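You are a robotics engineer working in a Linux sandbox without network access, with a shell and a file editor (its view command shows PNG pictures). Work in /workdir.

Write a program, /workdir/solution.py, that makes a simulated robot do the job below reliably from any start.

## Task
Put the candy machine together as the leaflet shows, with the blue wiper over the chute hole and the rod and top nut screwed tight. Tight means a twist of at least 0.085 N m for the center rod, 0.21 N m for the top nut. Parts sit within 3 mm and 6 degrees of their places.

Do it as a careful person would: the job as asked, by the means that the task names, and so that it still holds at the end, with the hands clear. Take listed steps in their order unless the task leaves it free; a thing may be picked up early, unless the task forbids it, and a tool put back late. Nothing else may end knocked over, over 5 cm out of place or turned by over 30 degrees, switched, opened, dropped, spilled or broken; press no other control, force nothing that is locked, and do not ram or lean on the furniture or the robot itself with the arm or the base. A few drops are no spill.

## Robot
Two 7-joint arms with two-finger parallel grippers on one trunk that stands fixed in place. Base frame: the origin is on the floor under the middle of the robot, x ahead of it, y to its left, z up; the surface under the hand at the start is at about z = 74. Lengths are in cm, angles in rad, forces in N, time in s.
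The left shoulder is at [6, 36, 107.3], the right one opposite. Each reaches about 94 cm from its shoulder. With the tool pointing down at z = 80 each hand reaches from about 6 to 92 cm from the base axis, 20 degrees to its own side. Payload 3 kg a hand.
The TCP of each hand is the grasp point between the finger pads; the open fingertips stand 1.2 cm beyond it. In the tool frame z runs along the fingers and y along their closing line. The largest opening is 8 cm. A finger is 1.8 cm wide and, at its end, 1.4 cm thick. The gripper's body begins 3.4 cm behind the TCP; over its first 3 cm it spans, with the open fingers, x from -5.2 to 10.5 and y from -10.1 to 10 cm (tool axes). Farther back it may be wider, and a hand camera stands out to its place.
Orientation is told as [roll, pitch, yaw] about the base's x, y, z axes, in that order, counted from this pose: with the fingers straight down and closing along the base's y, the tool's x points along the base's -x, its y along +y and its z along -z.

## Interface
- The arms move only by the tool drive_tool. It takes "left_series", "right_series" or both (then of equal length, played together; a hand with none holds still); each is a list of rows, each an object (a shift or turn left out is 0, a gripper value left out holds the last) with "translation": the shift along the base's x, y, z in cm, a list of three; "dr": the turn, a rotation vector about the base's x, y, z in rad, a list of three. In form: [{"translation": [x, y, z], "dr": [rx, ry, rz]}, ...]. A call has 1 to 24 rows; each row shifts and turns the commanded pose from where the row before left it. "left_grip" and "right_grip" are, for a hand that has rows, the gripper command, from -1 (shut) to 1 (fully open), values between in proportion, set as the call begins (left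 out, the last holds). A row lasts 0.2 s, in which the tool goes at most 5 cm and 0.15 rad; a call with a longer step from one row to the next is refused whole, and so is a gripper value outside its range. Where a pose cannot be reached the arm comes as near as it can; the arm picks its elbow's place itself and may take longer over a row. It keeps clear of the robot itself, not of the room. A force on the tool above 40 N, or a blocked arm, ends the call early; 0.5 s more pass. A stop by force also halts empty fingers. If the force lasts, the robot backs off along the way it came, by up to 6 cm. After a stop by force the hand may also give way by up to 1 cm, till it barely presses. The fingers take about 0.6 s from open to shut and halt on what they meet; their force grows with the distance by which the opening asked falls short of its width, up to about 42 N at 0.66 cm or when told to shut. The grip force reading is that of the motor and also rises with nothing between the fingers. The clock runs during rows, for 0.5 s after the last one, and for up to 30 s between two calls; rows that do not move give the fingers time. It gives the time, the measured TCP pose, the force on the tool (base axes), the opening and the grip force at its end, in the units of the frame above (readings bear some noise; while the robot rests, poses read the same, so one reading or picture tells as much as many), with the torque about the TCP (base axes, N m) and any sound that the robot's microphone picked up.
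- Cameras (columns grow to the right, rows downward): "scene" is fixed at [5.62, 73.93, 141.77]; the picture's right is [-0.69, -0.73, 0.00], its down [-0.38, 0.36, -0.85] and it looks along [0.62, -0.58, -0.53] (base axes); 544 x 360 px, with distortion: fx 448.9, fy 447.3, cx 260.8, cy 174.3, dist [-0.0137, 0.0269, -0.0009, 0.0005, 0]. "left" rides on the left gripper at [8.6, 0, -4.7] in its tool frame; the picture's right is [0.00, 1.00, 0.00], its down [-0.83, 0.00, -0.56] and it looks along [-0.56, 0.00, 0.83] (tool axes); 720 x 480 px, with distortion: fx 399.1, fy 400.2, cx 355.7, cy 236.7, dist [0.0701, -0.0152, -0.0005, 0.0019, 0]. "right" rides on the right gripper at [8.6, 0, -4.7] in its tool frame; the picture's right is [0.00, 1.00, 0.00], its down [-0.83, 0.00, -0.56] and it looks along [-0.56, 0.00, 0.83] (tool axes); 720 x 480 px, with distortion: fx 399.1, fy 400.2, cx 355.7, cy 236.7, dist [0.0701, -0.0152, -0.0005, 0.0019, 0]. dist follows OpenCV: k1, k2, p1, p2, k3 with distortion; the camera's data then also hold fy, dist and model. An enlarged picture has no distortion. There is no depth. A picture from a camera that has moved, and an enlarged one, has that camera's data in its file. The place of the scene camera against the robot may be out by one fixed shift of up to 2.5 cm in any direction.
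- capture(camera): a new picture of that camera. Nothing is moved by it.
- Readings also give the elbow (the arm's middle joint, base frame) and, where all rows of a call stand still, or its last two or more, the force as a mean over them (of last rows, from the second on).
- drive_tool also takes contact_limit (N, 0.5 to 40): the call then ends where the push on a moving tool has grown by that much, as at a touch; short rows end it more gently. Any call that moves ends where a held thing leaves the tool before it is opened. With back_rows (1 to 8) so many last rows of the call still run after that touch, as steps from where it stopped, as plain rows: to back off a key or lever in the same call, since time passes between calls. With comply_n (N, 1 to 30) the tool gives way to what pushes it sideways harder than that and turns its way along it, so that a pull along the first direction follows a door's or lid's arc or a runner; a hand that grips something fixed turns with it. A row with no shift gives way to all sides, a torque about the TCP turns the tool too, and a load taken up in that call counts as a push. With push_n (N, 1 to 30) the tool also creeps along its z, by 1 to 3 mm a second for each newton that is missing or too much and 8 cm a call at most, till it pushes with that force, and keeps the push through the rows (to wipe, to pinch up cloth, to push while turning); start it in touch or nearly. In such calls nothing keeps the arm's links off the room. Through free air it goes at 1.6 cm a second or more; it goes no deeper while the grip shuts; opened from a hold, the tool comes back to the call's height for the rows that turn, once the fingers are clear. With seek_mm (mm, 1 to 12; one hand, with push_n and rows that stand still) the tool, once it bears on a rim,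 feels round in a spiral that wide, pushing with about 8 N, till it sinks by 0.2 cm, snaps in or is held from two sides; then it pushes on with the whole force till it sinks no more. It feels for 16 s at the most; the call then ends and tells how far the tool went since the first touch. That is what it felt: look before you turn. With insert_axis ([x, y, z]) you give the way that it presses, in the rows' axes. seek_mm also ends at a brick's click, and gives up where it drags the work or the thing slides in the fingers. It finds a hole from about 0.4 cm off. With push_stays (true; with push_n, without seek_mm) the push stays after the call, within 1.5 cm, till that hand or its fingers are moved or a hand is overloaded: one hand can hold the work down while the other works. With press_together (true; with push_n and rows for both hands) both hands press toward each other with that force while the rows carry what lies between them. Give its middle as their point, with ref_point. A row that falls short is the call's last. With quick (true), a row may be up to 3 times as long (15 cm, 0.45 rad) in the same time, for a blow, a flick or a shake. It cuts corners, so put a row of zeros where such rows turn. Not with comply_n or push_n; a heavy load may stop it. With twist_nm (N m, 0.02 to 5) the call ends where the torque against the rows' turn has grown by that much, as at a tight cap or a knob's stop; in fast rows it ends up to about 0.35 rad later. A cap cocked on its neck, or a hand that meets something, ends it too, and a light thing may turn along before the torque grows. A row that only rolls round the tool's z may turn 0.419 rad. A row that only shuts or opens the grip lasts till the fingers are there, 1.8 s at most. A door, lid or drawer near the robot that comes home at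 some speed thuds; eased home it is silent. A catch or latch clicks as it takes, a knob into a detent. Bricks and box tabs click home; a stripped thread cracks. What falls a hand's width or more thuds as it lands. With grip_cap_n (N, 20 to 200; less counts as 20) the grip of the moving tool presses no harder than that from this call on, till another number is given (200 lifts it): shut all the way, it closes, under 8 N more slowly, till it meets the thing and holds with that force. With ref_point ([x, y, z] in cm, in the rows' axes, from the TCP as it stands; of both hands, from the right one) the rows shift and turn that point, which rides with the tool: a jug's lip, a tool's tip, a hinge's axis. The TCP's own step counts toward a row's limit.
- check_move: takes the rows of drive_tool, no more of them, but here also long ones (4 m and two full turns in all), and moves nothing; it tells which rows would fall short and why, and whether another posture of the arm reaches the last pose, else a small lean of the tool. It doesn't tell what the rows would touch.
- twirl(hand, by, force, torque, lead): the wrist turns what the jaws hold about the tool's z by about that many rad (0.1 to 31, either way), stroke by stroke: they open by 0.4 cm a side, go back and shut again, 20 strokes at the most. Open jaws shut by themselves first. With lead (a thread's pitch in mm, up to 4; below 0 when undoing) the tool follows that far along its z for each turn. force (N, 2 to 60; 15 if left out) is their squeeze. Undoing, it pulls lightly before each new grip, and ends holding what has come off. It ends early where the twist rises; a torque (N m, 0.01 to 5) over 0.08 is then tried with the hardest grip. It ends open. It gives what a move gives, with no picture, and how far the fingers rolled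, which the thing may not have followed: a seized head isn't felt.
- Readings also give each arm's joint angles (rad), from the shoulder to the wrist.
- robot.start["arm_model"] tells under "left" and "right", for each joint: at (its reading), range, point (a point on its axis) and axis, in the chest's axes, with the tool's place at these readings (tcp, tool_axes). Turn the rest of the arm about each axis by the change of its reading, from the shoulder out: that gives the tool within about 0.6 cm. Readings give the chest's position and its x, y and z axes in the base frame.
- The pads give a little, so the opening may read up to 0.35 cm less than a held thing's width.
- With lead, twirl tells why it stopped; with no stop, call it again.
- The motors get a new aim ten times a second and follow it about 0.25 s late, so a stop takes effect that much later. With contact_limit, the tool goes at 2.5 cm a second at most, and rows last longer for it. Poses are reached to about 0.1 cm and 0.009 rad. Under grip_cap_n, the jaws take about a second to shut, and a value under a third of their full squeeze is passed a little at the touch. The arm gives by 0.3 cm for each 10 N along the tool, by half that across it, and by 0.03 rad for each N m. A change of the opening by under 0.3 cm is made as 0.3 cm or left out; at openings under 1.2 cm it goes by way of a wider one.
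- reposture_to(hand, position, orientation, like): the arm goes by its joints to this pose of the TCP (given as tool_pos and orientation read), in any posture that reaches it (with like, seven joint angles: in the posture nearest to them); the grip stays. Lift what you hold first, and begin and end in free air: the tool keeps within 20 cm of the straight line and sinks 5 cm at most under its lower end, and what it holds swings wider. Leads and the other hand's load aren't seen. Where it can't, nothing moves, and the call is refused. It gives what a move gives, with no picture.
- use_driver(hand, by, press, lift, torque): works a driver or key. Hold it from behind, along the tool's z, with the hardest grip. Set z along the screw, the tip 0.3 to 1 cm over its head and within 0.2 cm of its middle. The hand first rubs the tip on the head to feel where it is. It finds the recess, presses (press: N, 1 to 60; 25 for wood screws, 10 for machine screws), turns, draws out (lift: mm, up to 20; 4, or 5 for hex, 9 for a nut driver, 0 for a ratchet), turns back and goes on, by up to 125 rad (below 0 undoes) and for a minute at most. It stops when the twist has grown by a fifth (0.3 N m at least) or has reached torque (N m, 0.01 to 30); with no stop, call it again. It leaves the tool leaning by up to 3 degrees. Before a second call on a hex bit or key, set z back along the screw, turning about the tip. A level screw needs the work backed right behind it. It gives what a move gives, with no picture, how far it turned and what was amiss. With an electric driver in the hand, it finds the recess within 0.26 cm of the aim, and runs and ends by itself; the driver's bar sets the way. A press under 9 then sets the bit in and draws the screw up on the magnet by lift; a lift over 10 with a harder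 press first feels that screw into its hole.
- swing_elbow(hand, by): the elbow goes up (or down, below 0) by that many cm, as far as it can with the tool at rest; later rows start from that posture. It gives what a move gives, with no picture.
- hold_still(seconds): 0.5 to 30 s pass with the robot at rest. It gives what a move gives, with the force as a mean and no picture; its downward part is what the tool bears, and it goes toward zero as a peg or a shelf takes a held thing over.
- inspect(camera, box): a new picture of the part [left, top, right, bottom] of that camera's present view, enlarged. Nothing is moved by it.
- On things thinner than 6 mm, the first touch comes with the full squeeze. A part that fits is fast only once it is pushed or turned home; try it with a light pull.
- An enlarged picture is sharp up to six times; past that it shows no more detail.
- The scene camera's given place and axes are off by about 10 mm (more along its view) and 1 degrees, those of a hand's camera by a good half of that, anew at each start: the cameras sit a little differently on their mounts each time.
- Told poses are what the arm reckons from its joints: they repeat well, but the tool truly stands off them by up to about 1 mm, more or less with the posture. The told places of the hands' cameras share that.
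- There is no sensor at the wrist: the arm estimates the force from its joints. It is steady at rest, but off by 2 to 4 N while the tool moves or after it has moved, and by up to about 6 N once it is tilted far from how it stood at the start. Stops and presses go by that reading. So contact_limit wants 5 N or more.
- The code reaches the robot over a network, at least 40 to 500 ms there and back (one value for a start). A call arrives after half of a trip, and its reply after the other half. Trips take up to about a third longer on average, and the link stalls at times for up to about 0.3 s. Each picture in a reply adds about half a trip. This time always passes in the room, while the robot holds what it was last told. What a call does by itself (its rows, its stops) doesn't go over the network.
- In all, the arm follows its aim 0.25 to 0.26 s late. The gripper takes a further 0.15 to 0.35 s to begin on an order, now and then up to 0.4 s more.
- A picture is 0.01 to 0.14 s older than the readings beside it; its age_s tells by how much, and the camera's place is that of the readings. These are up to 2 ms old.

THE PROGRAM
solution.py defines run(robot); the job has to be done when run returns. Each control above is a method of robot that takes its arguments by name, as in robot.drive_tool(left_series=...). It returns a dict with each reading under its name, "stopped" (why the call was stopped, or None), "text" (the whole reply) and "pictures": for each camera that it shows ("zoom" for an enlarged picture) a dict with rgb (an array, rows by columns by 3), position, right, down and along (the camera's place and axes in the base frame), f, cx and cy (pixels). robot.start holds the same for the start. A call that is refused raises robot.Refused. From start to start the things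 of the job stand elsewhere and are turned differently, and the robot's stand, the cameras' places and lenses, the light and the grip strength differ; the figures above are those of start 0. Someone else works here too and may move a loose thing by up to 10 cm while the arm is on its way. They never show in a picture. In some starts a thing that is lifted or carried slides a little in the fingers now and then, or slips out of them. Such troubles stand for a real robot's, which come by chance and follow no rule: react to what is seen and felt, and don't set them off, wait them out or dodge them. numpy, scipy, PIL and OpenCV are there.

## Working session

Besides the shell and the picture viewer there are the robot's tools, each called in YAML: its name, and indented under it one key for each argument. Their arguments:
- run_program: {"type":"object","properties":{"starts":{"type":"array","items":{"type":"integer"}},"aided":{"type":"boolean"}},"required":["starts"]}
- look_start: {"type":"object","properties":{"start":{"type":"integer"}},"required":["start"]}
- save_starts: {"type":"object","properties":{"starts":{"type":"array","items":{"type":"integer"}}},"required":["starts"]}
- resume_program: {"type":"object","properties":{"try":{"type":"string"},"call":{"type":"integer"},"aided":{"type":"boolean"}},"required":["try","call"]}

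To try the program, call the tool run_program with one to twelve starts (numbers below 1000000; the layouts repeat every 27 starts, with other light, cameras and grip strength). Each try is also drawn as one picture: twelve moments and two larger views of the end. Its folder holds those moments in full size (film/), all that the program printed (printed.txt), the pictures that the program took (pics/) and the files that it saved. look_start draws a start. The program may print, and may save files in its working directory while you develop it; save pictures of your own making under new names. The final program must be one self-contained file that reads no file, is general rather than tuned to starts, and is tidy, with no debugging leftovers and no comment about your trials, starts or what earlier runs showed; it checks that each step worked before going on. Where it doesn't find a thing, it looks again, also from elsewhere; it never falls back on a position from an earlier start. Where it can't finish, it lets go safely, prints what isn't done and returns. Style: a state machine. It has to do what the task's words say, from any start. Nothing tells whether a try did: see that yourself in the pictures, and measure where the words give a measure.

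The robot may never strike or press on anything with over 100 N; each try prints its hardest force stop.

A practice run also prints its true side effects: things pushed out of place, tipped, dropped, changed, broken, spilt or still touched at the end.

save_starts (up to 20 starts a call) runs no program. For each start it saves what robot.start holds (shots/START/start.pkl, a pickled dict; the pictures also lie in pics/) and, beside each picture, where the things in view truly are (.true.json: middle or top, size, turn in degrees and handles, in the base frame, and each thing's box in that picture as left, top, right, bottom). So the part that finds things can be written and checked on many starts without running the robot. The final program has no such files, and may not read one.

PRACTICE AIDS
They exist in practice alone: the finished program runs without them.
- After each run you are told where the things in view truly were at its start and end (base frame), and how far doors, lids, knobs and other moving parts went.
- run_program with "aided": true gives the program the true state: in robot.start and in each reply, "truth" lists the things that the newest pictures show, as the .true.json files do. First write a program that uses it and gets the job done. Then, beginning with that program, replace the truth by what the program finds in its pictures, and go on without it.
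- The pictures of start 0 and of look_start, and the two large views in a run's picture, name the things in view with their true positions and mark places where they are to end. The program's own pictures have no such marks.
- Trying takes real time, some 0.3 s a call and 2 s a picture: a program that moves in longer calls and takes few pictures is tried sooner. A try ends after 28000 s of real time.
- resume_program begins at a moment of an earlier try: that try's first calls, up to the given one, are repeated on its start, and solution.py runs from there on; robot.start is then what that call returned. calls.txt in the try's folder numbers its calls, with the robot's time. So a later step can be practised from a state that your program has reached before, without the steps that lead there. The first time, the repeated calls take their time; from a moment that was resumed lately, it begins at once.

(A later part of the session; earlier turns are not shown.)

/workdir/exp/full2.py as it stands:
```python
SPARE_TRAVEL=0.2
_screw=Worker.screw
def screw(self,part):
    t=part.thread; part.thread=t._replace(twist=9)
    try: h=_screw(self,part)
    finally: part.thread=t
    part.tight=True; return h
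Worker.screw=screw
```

```bash
cd /workdir
python tools/sumlog.py 022 s t | grep -v "stopped on its way\|nowhere to be seen\|no way leads\|STOP stopped in row [0-9] " | cut -c1-260
```

```text
27 (L0) ['END t 998.3 calls 632'] swing 28 FIND gear@156 BRING_OUT nut@527 FIND nut@558 BRING_OUT nut@589 SET_DOWN nut@605
    gea 0.07/0.00/0 whe 0.08/-0.01/1 wip 0.04/-0.00/0 rod 0.01/0.71/0 rod 0.02/0.01/0
    rod |-1 |-2 |-2 |3 |-1 |-1 |2 |2 |1 |-13 |-1 1 -3 4 13 |-16 13 26 24 23 |16 15 18 22 14 |-14 20 -1 28 21 |20 19 18 11 7 |9 27 13 4 13 |20 24 17 14 6
   [PICK gear@126] !! TROUBLE the gear slipped out of the fingers
   [BRING_OUT nut@527] !! TROUBLE the hand touched something on its way to the nut
   [SET_DOWN nut@605] SOUND ['heard: thud']
   [SET_DOWN nut@605] !! TROUBLE the nut slipped out of the fingers
   [RECOVER nut@608] SOUND ['heard: thud, thud']
   [RECOVER nut@608] STOP stopped in row 12 (right hand): the arm was blocked (forearm on something outside) ['the right forearm leant on som
28 (L1) ['END t 1672.2 calls 856'] swing 17 FIND wheel@182
    gea 0.01/-0.00/0 whe 0.04/0.01/0 wip 0.04/0.01/0 rod 0.03/0.69/0 rod 0.03/0.04/0 glo 0.20/-0.23/3 lid 0.03/0.00/0 nut 0.01/0.60/0 nut 0.02/0.02/0 dis 0.06/0.02/0
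    rod |0 |-7 |-4 |-2 |-3 |-3 |-2 |2 |-2 |0 |-1 0 -2 1 4 |-11 26 14 25 20 |-13 16 9 30 18 |6 15 26 37 21 |15 27 13 30 36 |19 26 24 32 25 |-10 21 22 30 29
    nut |4 |2 |0 |2 |0 |1 |-1 |-2 |-6 |0 |-4 2 0 2 3 |29 -11 26 21 8 |9 -1 30 22 14 |4 1 22 29 14 |9 -5 21 20 17 |-12 -6 17 30 21 |-4 2 16 29 18
   [PICK wheel@166] !! TROUBLE the wheel is no longer where it was
29 (L2) ['END t 1506.1 calls 947'] swing 17 FIND wiper@232 BRING_OUT nut@550 SET_DOWN nut@585
    gea 0.07/-0.03/0 whe 0.06/0.01/0 wip 0.02/-0.01/0 rod 0.02/0.69/0 rod 0.02/-0.01/0 glo 0.04/0.06/0 lid 0.01/0.00/0 nut 0.05/0.63/0 nut 0.04/0.07/0 dis 0.08/0.05/0
    rod |-8 |-14 |24 |-5 |5 |-8 |10 |-7 |-3 |-1 |-1 -1 -3 0 6 |-9 27 27 37 33 |-19 11 31 51 24 |-18 18 34 39 31 |-13 22 37 36 16 |-5 17 30 41 33 |-6 19 33 38 30 |27 30 13 32 24 |-1 5 17 47 36
    nut |-2 |3 |2 |-2 |2 |3 |7 |-2 |-3 |1 |-6 -3 0 1 16 |-1 26 22 24 21 |-4 -5 17 24 11 |-6 8 1 30 13 |8 5 -5 26 16 |2 10 4 31 25
   [PICK wiper@211] !! TROUBLE the wiper is no longer where it was
   [FINISH dish@943] STOP stopped in row 15 (right hand): the arm was blocked ['the right forearm leant on something, up to 24 N', 'stops so 
30 (L3) ['END t 284.8 calls 210'] swing 24 
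    
   [SURVEY@134 t=187] STOP stopped in row 18 (right hand): the arm was blocked ['the right forearm leant on something, up to 35 N', 'stops so 
31 (L4) ['END t 1399.6 calls 920'] swing 20 BRING_OUT gear@126 SET_DOWN gear@140
    gea 0.05/0.02/1 whe 0.04/-0.03/0 wip 0.03/-0.01/0 rod 0.00/0.59/0 rod 0.06/0.11/0 glo 0.22/-0.07/2 lid 0.04/0.03/0 nut 0.01/0.66/0 nut 0.02/0.10/0 dis 0.12/0.11/0
    rod |-3 |-2 |0 |-3 |0 |2 |0 |6 |1 |1 -1 2 -1 -2 |6 31 26 17 39 |-2 30 30 19 38 |-4 42 30 28 46 |-2 40 33 16 42 |-3 46 29 28 36 |-2 51 31 26 37 |-4 38 39 24 36 |-6 51 41 15 32 |-2 43 38 18 31
    nut |2 |0 |1 |0 |-2 |3 |2 |-3 |1 |2 |3 4 -2 -10 3 |-5 24 6 -3 19 |-8 7 2 26 24 |-6 40 39 28 31 |1 17 6 -3 26 |9 18 2 2 28 |22 28 16 2 -3 |9 32 23 10 2
33 (L6) ['END t 2159.7 calls 1273'] swing 26 FIND rod@528 FIND rod@595
    gea 0.07/0.01/1 whe 0.06/0.00/1 wip 0.02/-0.04/1 rod 0.01/0.59/0 rod 0.05/0.08/0 glo 0.10/-0.20/0 lid 0.02/-0.04/0 nut 0.01/0.64/0 nut 0.04/0.05/0 dis 0.12/0.06/0
    rod |1 |-13 |-2 |3 |2 |0 |-1 |-5 |-8 |-8 |2 |9 |14 |-20 |2 |-1 |14 |-4 |3 0 -1 -2 19 |-11 -1 4 9 9 |17 11 37 4 28 |-6 8 6 31 7 |10 19 5 15 11 |-6 32 -3 24 11 |13 -2 12 -20 19 |-16 12 8 0 37 |24 20 |27 |-9 8 33 33 21 |-2 3 |10 17 10 34 25 |-7 21 12 24 37 |1
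    nut |-5 |7 |8 |13 |15 |-4 |-12 |4 |0 |1 |0 |-2 |1 |5 |9 |3 |0 |-11 |-2 -4 -3 3 0 |-7 5 1 -2 6 |-10 31 35 20 21 |-11 9 18 35 43 |-31 -5 42 29 23 |-12 20 41 46 39 |-4 24 11 18 38 |1 23 13 11 34 |6 22 19 -4 34 |2 24 11 9 30 |7 31 24 4 17 |1 22 18 11 46
   [SCREW rod@286] STOP it fell short 
   [SCREW rod@286] REFUSED drive_tool row 1 steps farther than a row can; nothing moved
   [SCREW rod@286] !! TROUBLE row 1 steps farther than a row can; nothing moved
   [RECOVER rod@516] STOP it fell short 
   [SCREW rod@538] !! TROUBLE the fingers missed the rod
35 (L8) ['END t 634.5 calls 520'] swing 25 FIND gear@192 FIND gear@258 FIND gear@328 FIND gear@396 FIND gear@464
    
   [FIT gear@140] !! TROUBLE the gear does not go down into its seat
   [FIT gear@174] SOUND ['heard: thud']
   [FIT gear@174] !! TROUBLE the gear slipped out of the fingers
40 (L13) ['END t 1542.7 calls 921'] swing 34 FIND gear@145 FIND globe@562
    gea 0.04/-0.01/0 whe 0.11/0.00/1 wip 0.05/-0.00/0 rod 0.27/0.65/2 rod 0.03/0.03/0 glo 0.31/-0.08/3 lid 0.05/-0.01/0 nut 0.06/0.62/0 nut 0.02/0.06/0 dis 0.07/0.05/0
    rod |6 |4 |-4 |-14 |-2 |-2 |0 |-2 |2 |-8 |5 -2 -3 9 8 |13 14 8 16 28 |-11 13 10 21 30 |4 17 18 17 22 |7 10 -8 18 18 |5 21 3 14 12
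    nut |7 |3 |2 |0 |-2 |2 |-4 |0 |-3 |0 -3 0 -2 -4 |1 8 8 7 9 |-15 15 1 39 40 |5 28 11 7 36 |5 26 16 7 23 |25 32 18 2 -6 |9 26 24 29 7 |5 36 20 14 4 |2 32 33 9 8
   [PICK gear@126] STOP stopped in row 14 (right hand): the arm was blocked (forearm on something outside) ['the right forearm leant on som
   [CHECK globe@546] !! TROUBLE the globe is 0.31 cm beside its seat, -0.08 cm above it and 3 degrees off
43 (L16) ['END t 2546.3 calls 1701'] swing 23 FIND wiper@245 FIND rod@517 FIND rod@626 FIND rod@746 SET_DOWN dish@1450 SET_DOWN dish@1552
    gea 0.07/-0.00/0 whe 0.12/-0.01/0 wip 0.01/-0.03/1 rod 0.01/0.58/0 rod 0.14/-0.05/1 glo 0.19/-0.04/4 lid 0.04/-0.04/0 nut 0.02/0.58/0 nut 0.03/0.04/0
    rod |-3 |-8 |1 |10 |2 |4 |-7 |6 |8 |13 |-1 |-2 |-8 |8 2 0 0 0 |1 5 16 68 30 |5 21 31 32 25 |-7 24 17 25 37 |-7 24 19 45 26 |5 17 |-3 15 35 30 25 |-9 14 42 37 11 |-4 9 21 12 13 |-7 27 9 18 1 |-9 36 42 35 23 |-8 27 29 16 8 |-1 7 13 20 22 |-9 17 1 2 -10 |9 1 
    nut |1 |-1 |1 |-2 |-2 |0 |-2 |2 |1 |11 |-2 |-22 |-3 |-2 |3 |-3 |-2 |7 |14 -3 -1 -2 -1 |2 -1 0 1 6 |-9 11 4 14 17 |-9 7 3 19 27 |5 24 39 17 27 |3 30 14 5 6 |4 46 16 4 3 |1 26 18 3 -1 |6 33 20 11 1 |3 28 20 11 1 |2 29 16 29 5
   [FIT wiper@229] SOUND ['heard: thud']
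   [FIT wiper@229] !! TROUBLE the wiper slipped out of the fingers
   [SCREW rod@346] STOP stopped in row 18 (left hand): the held thing left the tool 
   [SCREW rod@346] STOP it fell short 
   [SCREW rod@346] REFUSED drive_tool row 1 steps farther than a row can; nothing moved
   [SCREW rod@346] !! TROUBLE row 1 steps farther than a row can; nothing moved
   [SCREW rod@527] STOP stopped in row 18 (left hand): the held thing left the tool 
   [SCREW rod@527] STOP it fell short 
46 (L19) ['END t 1411.1 calls 828'] swing 17 
    gea 0.02/-0.01/1 whe 0.04/-0.03/0 wip 0.03/-0.01/1 rod 0.04/0.67/0 rod 0.07/0.10/0 glo 0.06/-0.04/0 lid 0.03/0.02/0 nut 0.01/0.65/0 nut 0.03/0.06/0 dis 0.12/0.08/0
    rod |-5 |-1 |13 |1 |1 |-5 |1 |0 |0 |-1 |-1 -2 1 6 8 |18 37 18 11 24 |2 31 34 20 13 |-9 29 23 22 11 |-11 33 24 18 13 |-6 35 19 17 8 |12 -2 6 21 1
    nut |1 |3 |0 |-2 |-3 |-2 |1 |-1 |-3 |-1 |3 -2 -1 6 -2 |-2 -1 7 35 24 |6 16 -4 23 25 |16 13 4 0 37 |11 16 10 -7 36 |14 28 5 -2 29 |7 27 10 1 32
49 (L22) ['END t 1364.8 calls 726'] swing 22 BRING_OUT nut@549 FIND nut@568 FIND nut@595 FIND nut@624 FIND nut@653 FIND nut@680
    gea 0.09/-0.01/0 whe 0.04/0.01/0 wip 0.06/-0.01/0 rod 0.03/0.75/0 rod 0.07/0.04/1
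    rod |0 |1 |7 |-1 |6 |8 |0 |-9 |-2 |12 |-27 |-29 |-4 |5 |13 |16 |14 |3 |18 -2 1 0 -2 |2 -1 -9 4 18 |8 -2 5 4 45 |35 23 2 -3 5 |18 -1 10 21 14 |15 18 13 6 15 |-14 7 28 -8 14 |-19 16 23 5 9 |36 55 12 6 14 |14 36 7 8 10
   [BRING_OUT nut@549] !! TROUBLE the nut is no longer where it was
53 (L26) ['END t 1609.2 calls 1006'] swing 24 FIND rod@444
    gea 0.06/-0.00/0 whe 0.01/-0.01/1 wip 0.02/-0.03/1 rod 0.02/0.65/0 rod 0.04/0.07/0 glo 0.02/-0.07/0 lid 0.04/0.02/0 nut 0.03/0.61/0 nut 0.06/0.06/0 dis 0.10/0.05/0
    rod |5 |-1 |1 |1 |-4 |-1 |-2 |1 |-1 |-9 |2 -1 -2 5 8 |22 15 13 24 22 |20 25 15 11 28 |7 20 16 5 4 |-12 |-8 12 30 21 25 |-15 21 27 27 5 |-15 15 38 26 23 |8 18 26 26 24 |20 20 27 28 24 |-11 20 26 17 27 |11 25 12 21 26 |-11 17 7 31 16 |19 24 6 35 27
    nut |-2 |5 |-2 |2 |-10 |0 |-1 |6 |1 |1 -1 1 0 -2 |-2 2 3 6 14 |0 6 -9 39 20 |5 8 -2 23 25 |8 16 4 15 35 |4 18 6 -9 34 |15 17 3 -8 38 |8 13 9 -13 29
   [SCREW rod@294] STOP stopped in row 21 (left hand): the held thing left the tool 
   [SCREW rod@294] STOP it fell short 
   [SCREW rod@294] !! TROUBLE the fingers missed the rod
   [FINISH dish@1004] STOP stopped in row 18 (right hand): the arm was blocked ['the right forearm leant on something, up to 23 N', 'stops so 
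```

```bash
cd /workdir; wc -l src/*; ls; ls runs | tail -20
```

```text
  220 src/a_geometry.py
  185 src/b_models.py
  266 src/c_vision.py
  219 src/d_hand.py
  240 src/e_room.py
  226 src/f_plan.py
  152 src/g_find.py
  166 src/h_crew.py
  210 src/i_work.py
  166 src/j_job.py
 2050 total
__pycache__
exp
pics
runs
shots
solution.py
src
src_019
start0
tools
019_start0
019_start1
019_start2
019_start22
019_start6
019_start9
020_start0
021_start9
022_start27
022_start28
022_start29
022_start30
022_start31
022_start33
022_start35
022_start40
022_start43
022_start46
022_start49
022_start53
```

```bash
cd /workdir; cat src/a_geometry.py src/b_models.py src/d_hand.py
```

```text
"""Assembles the candy machine of the leaflet with a two-armed robot.

Every part is found by fitting a model of its edges to hand camera pictures. The
same fit tells how a part sits in the fingers and whether it ended in its place.
Lengths are in cm and angles in rad; a pose is a 4 x 4 matrix.
"""
import copy
import itertools
from collections import Counter, namedtuple
from dataclasses import dataclass, replace
from enum import Enum, auto
from functools import cached_property

import cv2
import numpy as np
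from scipy.spatial.transform import Rotation

UP = np.array([0.0, 0.0, 1.0])
rad = np.radians
norm = np.linalg.norm
inverse = np.linalg.inv


# ---------------------------------------------------------------- geometry

def unit(v):
    return v / np.maximum(norm(v, axis=-1, keepdims=True), 1e-9)


def dot(a, b):
    return (a * b).sum(-1)


def turn(vector):
    return Rotation.from_rotvec(vector).as_matrix()


def turn_of(matrix):
    return Rotation.from_matrix(matrix[..., :3, :3]).as_rotvec()


def turn_onto(a, b):
    """The shortest rotation that takes direction a to direction b."""
    axis = np.cross(a, b)
    return turn(unit(axis) * np.arctan2(norm(axis), np.dot(a, b)))


def pose(position=(0, 0, 0), rotation=np.eye(3)):
    T = np.eye(4)
    T[:3, :3], T[:3, 3] = rotation, position
    return T


def spin(angle):
    return pose(rotation=turn(UP * angle))


def lift(height):
    return pose(UP * height)


def apply(T, points):
    return np.asarray(points, float) @ T[:3, :3].T + T[:3, 3]


def shifted(poses, by):
    poses = np.array(poses)
    poses[..., :3, 3] += by
    return poses


def heading(angle):
    return np.array([np.cos(angle), np.sin(angle), 0.0])


def bearing(v):
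    return np.arctan2(v[1], v[0])


def wrap(angle, period=2 * np.pi):
    return (angle + period / 2) % period - period / 2


def angle_between(a, b):
    return np.arctan2(norm(np.cross(a, b)), np.dot(a, b))


def lean_of(T):
    """The angle of a pose's z axis from straight up."""
    return angle_between(T[:3, 2], UP)


def levelled(T, height=0.0):
    """The pose set upright about the point at a height on its axis."""
    return pose(apply(T, height * UP) - height * UP) @ spin(bearing(T[:3, 0]))


def polygon(radius, corners, phase=0.0, centre=(0, 0)):
    a = phase + np.arange(corners) * 2 * np.pi / corners
    return np.c_[np.cos(a), np.sin(a)] * radius + centre


def box(x0, x1, y0, y1):
    return np.array([[x0, y0], [x1, y0], [x1, y1], [x0, y1]], float)


# ---------------------------------------------------------------- shapes

class Region:
    """A filled polygon that answers quickly whether points lie in it."""
    CELL = 0.02

    def __init__(self, outline):
        outline = np.asarray(outline, float)
        self.corner = outline.min(0) - 3 * self.CELL
        cells = (outline - self.corner) / self.CELL
        self.grid = np.zeros(cells.max(0).astype(int)[::-1] + 4, np.uint8)
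        cv2.fillPoly(self.grid, [np.round(cells).astype(np.int32)], 1)

    def holds(self, a, b):
        rows, columns = self.grid.shape
        i = np.clip((b - self.corner[1]) / self.CELL + 0.5, 0, rows - 1).astype(int)
        j = np.clip((a - self.corner[0]) / self.CELL + 0.5, 0, columns - 1).astype(int)
        return self.grid[i, j] > 0


class Shape:
    """A solid round its z axis, with prisms added or cut, and the edges that it shows."""

    def __init__(self, radius, height, profile=None, spacing=0.2, keyed=False):
        self.radius, self.height, self.spacing, self.keyed = radius, height, spacing, keyed
        self.middle = UP * height / 2
        self.clarity = 1.0
        self.lathe = None if profile is None else Region(profile)
        self.prisms, self.blocks = [], []
        self.points, self.tangents = np.zeros((0, 3)), np.zeros((0, 3))
        self.flanks = np.zeros((0, 4))
        self.bulges = []

    def prism(self, outline, z0, z1, solid=True):
        self.prisms.append((Region(outline), z0, z1, solid))
        self.blocks.append([(x, y, z) for x, y in outline for z in (z0, z1)])

    def _edge(self, points, tangents):
        self.points = np.r_[self.points, points]
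        self.tangents = np.r_[self.tangents, tangents]

    def _steps(self, length):
        count = max(1, int(round(length / self.spacing)))
        return (np.arange(count)[:, None] + 0.5) / count

    def line(self, a, b):
        a, b = np.array(a, float), np.array(b, float)
        points = a + self._steps(norm(b - a)) * (b - a)
        self._edge(points, np.tile(unit(b - a), (len(points), 1)))

    def outline(self, corners, z):
        for a, b in zip(corners, np.roll(corners, -1, 0)):
            self.line([*a, z], [*b, z])

    def uprights(self, corners, z0, z1):
        for a in corners:
            self.line([*a, z0], [*a, z1])

    def rim(self, r, z, centre=(0, 0), span=(-np.pi, np.pi)):
        a = span[0] + self._steps(r * (span[1] - span[0]))[:, 0] * (span[1] - span[0])
        c, s = np.cos(a), np.sin(a)
        self._edge(np.c_[centre[0] + r * c, centre[1] + r * s, z + 0 * a], np.c_[-s, c, 0 * a])

    def flank(self, *profile):
        """A round wall, whose outline in a picture depends on the viewpoint."""
        for a, b in itertools.pairwise(np.array(profile, float)):
            points = a + self._steps(norm(b - a)) * (b - a)
            self.flanks = np.r_[self.flanks, np.c_[points, np.tile(unit(b - a), (len(points), 1))]]

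    def bulge(self, radius, half_height, centre, z0, z1):
        """An ellipsoid's wall between the heights z0 and z1."""
        self.bulges.append((np.array([radius, radius, half_height]), UP * centre, z0, z1))

    def edges(self, eye):
        """Points and directions of all edges and outlines as seen from eye."""
        r, z, dr, dz = self.flanks.T
        cosine = (dz * r - dr * (z - eye[2])) / (dz * np.hypot(*eye[:2]) + 1e-9)
        points, tangents = [self.points], [self.tangents]
        seen = abs(cosine) < 0.98
        for side in (1, -1):
            a = bearing(eye) + side * np.arccos(cosine[seen])
            c, s = np.cos(a), np.sin(a)
            points.append(np.c_[r[seen] * c, r[seen] * s, z[seen]])
            tangents.append(np.c_[dr[seen] * c, dr[seen] * s, dz[seen]])
        for axes, centre, z0, z1 in self.bulges:
            to_eye = (eye - centre) / axes
            share = 1 / max(to_eye @ to_eye, 1.01)
            a = 2 * np.pi * self._steps(2 * np.pi * axes[0])
            u, v = turn_onto(UP, unit(to_eye)).T[:2]
            ring = centre + axes * (share * to_eye + np.sqrt(1 - share) * (np.cos(a) * u + np.sin(a) * v))
            kept = (ring[:, 2] > z0) & (ring[:, 2] < z1)
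            points.append(ring[kept])
            tangents.append(unit(axes * (np.cos(a) * v - np.sin(a) * u))[kept])
        points, tangents = np.concatenate(points), np.concatenate(tangents)
        return points, tangents, np.arange(len(points)) >= len(self.points)

    def holds(self, points):
        x, y, z = np.moveaxis(points, -1, 0)
        inside = self.lathe.holds(np.hypot(x, y), z) if self.lathe else np.zeros(z.shape, bool)
        for region, z0, z1, solid in self.prisms:
            inside[(z > z0) & (z < z1) & region.holds(x, y)] = solid
        return inside

    def hides(self, points, eye, start=0.0):
        """Whether the solid lies between the points and the eye (all in its own frame)."""
        rays = unit(eye - points)
        bound = np.hypot(self.radius, self.height / 2)
        closest = ((self.middle - points) * rays).sum(1)
        near = np.maximum(closest - bound, start)
        far = np.maximum(np.minimum(closest + bound, norm(eye - points, axis=1)), near)
        depth = near[:, None] + (far - near)[:, None] * np.linspace(0, 1, 90)
        return self.holds(points[:, None] + depth[..., None] * rays[:, None]).any(1)


# ---------------------------------------------------------------- models of the things

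def turned(profile, rims, flanks, spacing, keyed=False):
    """A shape from its profile, with the indices of its sharp rims and its round walls."""
    profile = np.array(profile, float)
    shape = Shape(*profile.max(0), profile, spacing, keyed)
    for i in rims:
        shape.rim(*profile[i])
    for i in flanks:
        shape.flank(profile[i], profile[i + 1])
    return shape


def hexagon(across_flats):
    return polygon(across_flats / np.sqrt(3), 6)


def square(side):
    return polygon(side / np.sqrt(2), 4, np.pi / 4)


def gear_shape():
    shape = Shape(2.45, 2.8, [(0, 0), (2.2, 0), (2.2, 0.78), (0, 0.78)], 0.12, keyed=True)
    hub = hexagon(2.2)
    shape.prism(hub, 0.7, 2.78)
    shape.prism(polygon(0.55, 24), -1, 4, solid=False)
    shape.uprights(hub, 0.78, 2.78)
    for z in (0.78, 2.78):
        shape.outline(hub, z)
    for z in (0, 2.78):
        shape.rim(0.547, z)
    for a in np.arange(24) * np.pi / 12:
        tooth = box(2.2, 2.44, -0.117, 0.117) @ turn(UP * a)[:2, :2].T
        shape.prism(tooth, 0, 0.78)
        shape.line([*tooth[1], 0], [*tooth[1], 0.78])
        for z in (0, 0.78):
            shape.rim(2.2, z, span=(a + 0.06, a + 0.2))
            for start, end in itertools.pairwise(tooth):
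                shape.line([*start, z], [*end, z])
    return shape


def wheel_shape():
    shape = turned([(0, 0), (4.4, 0), (4.4, 1.1), (1.853, 1.1), (1.853, 2.395), (0, 2.395)],
                   [1, 2, 3, 4], [1, 3], 0.2, keyed=True)
    for centre in polygon(3.095, 6):
        shape.prism(polygon(0.98, 24, 0, centre), -1, 3, solid=False)
        shape.rim(0.977, 0, centre)
        shape.rim(0.977, 1.1, centre)
    shape.spacing = 0.1
    hole = hexagon(2.307)
    shape.prism(hole, -1, 3, solid=False)
    shape.outline(hole, 0)
    shape.outline(hole, 2.395)
    shape.uprights(hole, 0, 2.395)
    return shape


def wiper_shape():
    """The hub stands on the z axis and the fan points along x."""
    shape = turned([(0, 0), (1.3, 0), (1.3, 1.7), (0, 1.7)], [2], [1], 0.1, keyed=True)
    shape.radius = 4.4
    half = 1.043
    shape.prism([(0, 0)] + [4.39 * heading(a)[:2] for a in np.linspace(-half, half, 20)], 0, 0.24)
    shape.prism(square(0.77), -1, 3, solid=False)
    shape.outline(square(0.77), 0)
    shape.outline(square(0.77), 1.7)
    shape.rim(1.3, 0, span=(1.1, 2 * np.pi - 1.1))
    shape.rim(1.3, 0.24, span=(-1, 1))
    shape.spacing = 0.15
    for z in (0, 0.24):
        shape.rim(4.39, z, span=(-half, half))
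        for a in (-half, half):
            shape.line(1.3 * heading(a) + UP * z, 4.39 * heading(a) + UP * z)
    return shape


def rod_shape(foot=0.0):
    profile = [(0, 0), (0.697, 0), (0.697, 1.58), (0.697, 8.58), (0.28, 8.58), (0.28, 10.7), (0.2, 10.9), (0, 10.9)]
    shape = turned(np.add(profile, (0, foot)), [], [1, 2, 4], 0.16)
    shape.spacing = 0.07
    for r, z in ((0.697, 0), (0.697, 1.58), (0.697, 8.58), (0.24, 10.85)):
        shape.rim(r, foot + z)
    return shape


def globe_shape():
    """Clear, so it hides nothing and its edges are faint."""
    shape = Shape(6.6, 11.15, None, 0.25)
    shape.clarity = 0.75
    shape.bulge(6.53, 5.72, 4.41, 1.0, 9.5)
    shape.bulge(6.24, 5.45, 4.41, 1.2, 9.3)
    shape.rim(5.18, 0)
    shape.spacing = 0.14
    for r in (2.39, 2.7):
        shape.rim(r, 11.15)
        shape.flank((r, 9.9), (r, 11.15))
    return shape


def lid_shape():
    shape = turned([(0.357, 0), (2.17, 0), (2.17, 0.59), (2.895, 0.59), (2.895, 1.39), (0.357, 1.595)],
                   [1, 3, 4], [1, 3], 0.14)
    shape.spacing = 0.07
    shape.rim(0.357, 1.595)
    return shape


def nut_shape():
    return turned([(0.3, 0), (0.79, 0), (0.79, 0.63), (1.4, 0.63), (1.4, 1.53), (1.2, 1.99), (0, 2.25), (0, 1.4),
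                   (0.3, 1.4)], [0, 1, 3, 4, 5], [1, 3, 4], 0.08)


def dish_shape():
    return turned([(0, 0), (2.097, 0), (2.097, 0.73), (2.7, 2.0), (2.537, 2.0), (1.89, 0.3), (0, 0.3)],
                  [1, 3, 4, 5], [1, 2], 0.14)


SEAT_X, FLOOR_Z, LEDGE_Z, RIM_Z, SQUARE_Z, POST_Z = 9.41, 6.98, 9.56, 10.1, 11.9, 13.1


def machine_shape():
    """The base stands on the table with its post on the z axis and its chute along x."""
    shape = turned([(0, 0), (6.2, 0), (6.2, 0.95), (5.9, 0.95), (5.4, 7.5), (5.7, LEDGE_Z), (5.7, RIM_Z),
                    (5.284, RIM_Z), (5.284, LEDGE_Z), (4.583, LEDGE_Z), (4.583, FLOOR_Z), (0.5, FLOOR_Z),
                    (0.5, 10.07), (0.3, 10.07), (0.3, POST_Z), (0, POST_Z)], [5, 6, 7, 9], [], 0.25, keyed=True)
    shape.radius = 7.0
    shape.spacing = 0.12
    shape.rim(1.04, FLOOR_Z, (3.1, 0))
    shape.rim(0.506, 10.07)
    shape.flank((0.31, 12.0), (0.31, 12.9))
    shape.prism(square(0.685), 10, SQUARE_Z)
    shape.outline(square(0.685), SQUARE_Z)
    shape.uprights(square(0.685), 10.07, SQUARE_Z)
    shape.prism(box(5, 6.39, -1.6, 1.6), 3.45, 5.49)
    for side in (-1.608, 1.608):
        shape.line([6.39, side, 3.45], [6.39, side, 5.49])
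    for z in (3.45, 5.49):
        shape.line([6.39, -1.608, z], [6.39, 1.608, z])
    shape.spacing = 0.2
    for r in (2.237, 2.597):
        shape.rim(r, 1.306, (SEAT_X, 0))
    shape.rim(3.36, 0.32, (SEAT_X, 0), (-1.2, 1.2))
    return shape


LEAFLET_LEAN, LEAFLET_HALF = rad(30), 21.0


def leaflet_shape():
    """Its foot lies along y, and it faces x."""
    shape = Shape(LEAFLET_HALF, 1.0, None, 0.6, keyed=True)
    top = 29.7 * np.array([-np.sin(LEAFLET_LEAN), 0, np.cos(LEAFLET_LEAN)])
    left, right = np.array([[0, -LEAFLET_HALF, 0.3], [0, LEAFLET_HALF, 0.3]])
    for a, b in itertools.pairwise([left + top, left, right, right + top]):
        shape.line(a, b)
    return shape


def pads_shape(width):
    """The edges of the two dark finger pads in the tool frame, at an opening."""
    shape = Shape(6.0, 0.6, None, 0.05, keyed=True)
    for side in (-1, 1):
        for a, b in (((0.862, 0.949, -0.45), (0.862, 0.949, 0.85)), ((0.89, 0.1, -0.55), (0.89, 0.8, -0.55)),
                     ((-0.89, 0.1, -0.54), (-0.89, 0.72, -0.54)), ((0.72, 0.1, 1.097), (0.72, 0.8, 1.097)),
                     ((0.7, 0.804, -0.583), (-0.7, 0.804, -0.583)), ((-0.35, 0, -0.53), (-0.78, 0, -0.53))):
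            shape.line(*((np.array(p) + [0, width / 2, 0]) * [1, side, 1] for p in (a, b)))
    return shape


def fingers_shape(width):
    """The room that the fingers take up in the tool frame, for what they hide."""
    shape = Shape(width / 2 + 3.5, 1.4)
    shape.middle = np.zeros(3)
    for side in (-1, 1):
        for z0, z1, half, inner, outer in ((-0.65, 1.28, 0.95, -0.04, 1.55), (-1.6, -0.6, 1.05, 0.6, 2.1),
                                           (-3.5, -1.6, 1.15, 0.6, 2.9)):
            shape.prism(box(-half, half, side * (width / 2 + inner), side * (width / 2 + outer)), z0, z1)
    return shape


MACHINE = machine_shape()
FITTED_ROD = rod_shape(SQUARE_Z)


# ---------------------------------------------------------------- the hands

DOWN = np.diag([-1.0, 1.0, -1.0])
CAMERA_SLANT = rad(34.25)
NOMINAL_MOUNT = pose([8.56, 0, -4.69], turn([0, -CAMERA_SLANT, 0]) @ turn(UP * np.pi / 2))
PICTURE = np.array([720, 480])
WIDEST = 8.0
UPPER_ARM, FOREARM, FOREARM_KINK = 32.65, 39.27, rad(12.1)
WRIST_BACK, WRIST_ASIDE, WRIST_RANGE = 20.7, 8.8, rad(162)


def tool_pose(position, yaw=0.0, pitch=0.0):
    """The fingers point down; pitch leans the wrist away from the camera's side."""
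    return pose(position, turn(UP * yaw) @ turn([0, pitch, 0]) @ DOWN)


def lean_and_yaw(T):
    """A tool's orientation as a turn about the upright, then a lean about a level axis."""
    lean = turn_onto(-UP, T[:3, 2])
    return turn_of(lean), bearing(-(lean.T @ T[:3, 0]))


class Trouble(Exception):
    """A step did not work out."""


class Hand:
    """One arm with its gripper and its camera. load is the part it holds, at pose hold in the tool frame."""

    def __init__(self, robot, side):
        self.robot, self.side = robot, side
        start = robot.start
        self.shoulder = np.add(start['chest position'], start['arm_model'][side]['point'][0])
        self.middle_yaw = rad(-45 if side == 'left' else 45)
        self.mount = NOMINAL_MOUNT
        self.load = self.hold = self.clasped = None
        self.lens = {key: start['pictures'][side][key] for key in ('f', 'cx', 'cy')}
        self.note(start)
        self.pose = self.measured

    def note(self, reply):
        side = self.side
        rotation = Rotation.from_euler('xyz', reply[side + '_orientation']).as_matrix()
        self.measured = pose(reply[side + '_tool_pos'], rotation @ DOWN)
        self.width = reply[side + '_width']
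        self.force = np.array(reply[side + '_force'])
        self.torque = np.array(reply[side + '_wrist_torque'])
        self.joints = np.array(reply[side + '_joint angles'])
        self.elbow = np.array(reply[side + '_elbow'])
        self.reply = reply
        return reply

    def take(self, part, place):
        self.load, self.hold, self.clasped = part, inverse(self.measured) @ place, self.width
        part.pose, part.placed = None, False

    def release(self):
        part, self.load = self.load, None
        part.pose = self.held_pose()
        return part

    def held_pose(self):
        return self.measured @ self.hold

    def tool_for(self, place):
        return place @ inverse(self.hold)

    def points(self):
        """Points of the hand and its load in the tool frame."""
        return np.concatenate([HAND_BODY, finger_points(self.width)] + ([apply(self.hold, self.load.points())] if self.load else []))

    def own_move(self, control, **options):
        """Runs a control that chooses the tool's way by itself."""
        reply = self.note(getattr(self.robot, control)(hand=self.side, **options))
        self.pose = self.measured
        return reply

    def rows(self, path):
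        """The rows for a path, in the steps that the robot resolves, and the pose at which they end."""
        rows, at = [], self.pose
        for T in path:
            shift, vector = np.round((T - at)[:3, 3], 2), np.round(turn_of(T @ inverse(at)), 4)
            rows.append({'translation': shift.tolist(), 'dr': vector.tolist()})
            at = pose(at[:3, 3] + shift, turn(vector) @ at[:3, :3])
        return rows, at

    def drive(self, path, **options):
        """Goes through the poses, a row each. Tells why it was stopped, if it was."""
        for first in range(0, len(path), 24):
            rows, end = self.rows(path[first:first + 24])
            reply = self.note(self.robot.drive_tool(**{self.side + '_series': rows}, **options))
            short = norm((self.measured - end)[:3, 3]) > 0.7 or norm(turn_of(self.measured @ inverse(end))) > 0.05
            stopped = reply['stopped'] or short and 'it fell short'
            self.pose = self.measured if stopped else end
            if self.load and self.width < self.clasped - 0.5:
                raise Trouble(f'the {self.release().name} slipped out of the fingers')
            if stopped:
                return stopped
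        return None

    def posture(self, poses):
        """With the elbow up: reach to spare, the wrist's bend, and its turn from the middle of its range."""
        z = poses[..., :3, 2]
        flange = poses[..., :3, 3] - WRIST_BACK * z - self.shoulder
        forearm = unit(flange)
        for _ in range(3):
            ahead = forearm + 0.35 * unit(flange)
            outward = unit(ahead - dot(ahead, z)[..., None] * z)
            wrist = flange - WRIST_ASIDE * outward
            reach = norm(wrist, axis=-1)
            cosine = (FOREARM ** 2 + reach ** 2 - UPPER_ARM ** 2) / (2 * FOREARM * reach)
            dip = np.arccos(np.clip(cosine, -1, 1)) - np.arcsin(wrist[..., 2] / reach) + FOREARM_KINK
            forearm = np.cos(dip)[..., None] * unit(wrist * [1, 1, 0]) - np.sin(dip)[..., None] * UP
        bend = np.arctan2(dot(forearm, outward), dot(forearm, z))
        yaw = np.arctan2(dot(outward, -poses[..., :3, 1]), dot(outward, -poses[..., :3, 0]))
        return UPPER_ARM + FOREARM - reach, bend, wrap(yaw - self.middle_yaw)

    def ease(self, poses):
        """How far inside the arm's limits the poses lie, in about cm."""
        spare, bend, yaw = self.posture(poses)
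        return np.min([spare, 1.6 + 4 * bend, 12 * (WRIST_RANGE - abs(yaw))], 0)

    def way(self, start, end, step=4.0, turn_step=0.13):
        """Poses on a straight line, turning the way round that the wrist allows."""
        (lean0, yaw0), (lean1, yaw1) = lean_and_yaw(start), lean_and_yaw(end)
        swing = wrap(bearing(end[:3, 3] - self.shoulder) - bearing(start[:3, 3] - self.shoulder))
        yaw = self.posture(end)[2] - self.posture(start)[2] + swing
        yaw += wrap(yaw1 - yaw0 - yaw)
        shift = end[:3, 3] - start[:3, 3]
        count = int(np.ceil(max(norm(shift) / step, np.hypot(abs(yaw), 1.3 * norm(lean1 - lean0)) / turn_step, 0.5)))
        return [pose(start[:3, 3] + share * shift,
                     turn(lean0 + share * (lean1 - lean0)) @ turn(UP * (yaw0 + share * yaw)) @ DOWN)
                for share in np.arange(1, count + 1) / count]

    def move(self, target, step=4.0, **options):
        return self.drive(self.way(self.pose, target, step), **options)

    def shift(self, by, step=4.0, **options):
        return self.move(pose(by) @ self.pose, step, **options)

    def glide(self, target, point, **options):
        """Goes to a target in ever shorter legs, making up for how far friction holds a point of the tool aside."""
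        approach = unit(target[:3, 3] - self.pose[:3, 3])
        distance = norm(target[:3, 3] - self.pose[:3, 3])
        offset = np.zeros(3)
        for left, step in ((1.5, 0.5), (0.8, 0.25), (0.35, 0.15), (0.0, 0.12)):
            if left < distance:
                aim = shifted(target, -left * approach)
                stopped = self.move(shifted(aim, offset), step, **options)
                if stopped:
                    return stopped
                offset += 0.8 * (apply(aim, point) - apply(self.measured, point)) * [1, 1, 0]
        return None

    def back_off(self, distance, **options):
        return self.move(self.pose @ lift(-distance), 1.0, **options)

    def feel_in(self):
        """Presses lightly down and feels round for the way in."""
        self.drive([self.pose] * 2, push_n=8, seek_mm=3, insert_axis=[0, 0, -1])
        self.pose = self.measured

    def set_width(self, width, **options):
        command = float(np.clip(2 * width / WIDEST - 1, -1, 1))
        self.drive([self.pose], **{self.side + '_grip': command}, **options)

    def rest(self, seconds=0.5):
        self.note(self.robot.hold_still(seconds=seconds))

    def picture(self, box=None):
        if box is None:
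            return self.robot.capture(camera=self.side)['pictures'][self.side]
        return self.robot.inspect(camera=self.side, box=[int(edge) for edge in box])['pictures']['zoom']

    def look(self, point=None, size=None, screens=()):
        """A view of everything, or an enlarged one of about size cm round a point."""
        self.rest()
        box = None
        if point is not None:
            x, y, z = apply(inverse(self.measured @ self.mount), point)
            f = self.lens['f'] / max(z, 1.0)
            half = np.clip(f * size / 2, 40, 240) * PICTURE / PICTURE[1]
            centre = np.clip([self.lens['cx'] + f * x, self.lens['cy'] + f * y], half, PICTURE - half)
            box = np.r_[centre - half, centre + half]
        return View(self.picture(box), self.measured @ self.mount, [(fingers_shape(self.width), self.measured), *screens])

    def can_follow(self, corners):
        """Asks the robot whether the tool can go through these poses."""
        path = [T for a, b in itertools.pairwise([self.pose, *corners]) for T in self.way(a, b, 20, 0.5)]
        return 'fall short' not in self.robot.check_move(**{self.side + '_series': self.rows(path[:24])[0]})['text']

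    def follow(self, corners):
        path = []
        for a, b in itertools.pairwise([self.pose, *corners]):
            if not np.allclose(a, b):
                path += self.way(a, b) + [b]
        return self.drive(path)

    def elbow_swing(self):
        """The angle by which the elbow is off its highest place."""
        axis = unit(apply(self.measured, -WRIST_BACK * UP) - self.shoulder)
        return abs(np.arcsin(unit(np.cross(axis, self.elbow - self.shoulder)) @ UP))

    def calibrate(self):
        """Finds how the camera sits on the hand from the finger pads in its pictures."""
        shapes, views = [], []
        for width, boxes in ((8, [(70, 340, 280, 480), (440, 340, 650, 480)]), (1.2, [(255, 340, 465, 480)]),
                             (4, [(200, 280, 520, 480)])):
            self.set_width(width)
            self.rest()
            for box in boxes:
                shapes.append(pads_shape(self.width))
                views.append(View(self.picture(box), NOMINAL_MOUNT))
        rough = search(shapes[-1], np.eye(4), views[-1:], [1.6, 1.2, 1.8, 0.005, 0.005, 0.005], 20000, grain=0.5)
        fit = refine(shapes, rough.pose, views, (0.1, 0.06, 0.04, 0.02, 0.02), (2, 2, 2, 0.1, 0.1, 0.1))
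        self.mount = inverse(fit.pose) @ NOMINAL_MOUNT
        return fit.support
```

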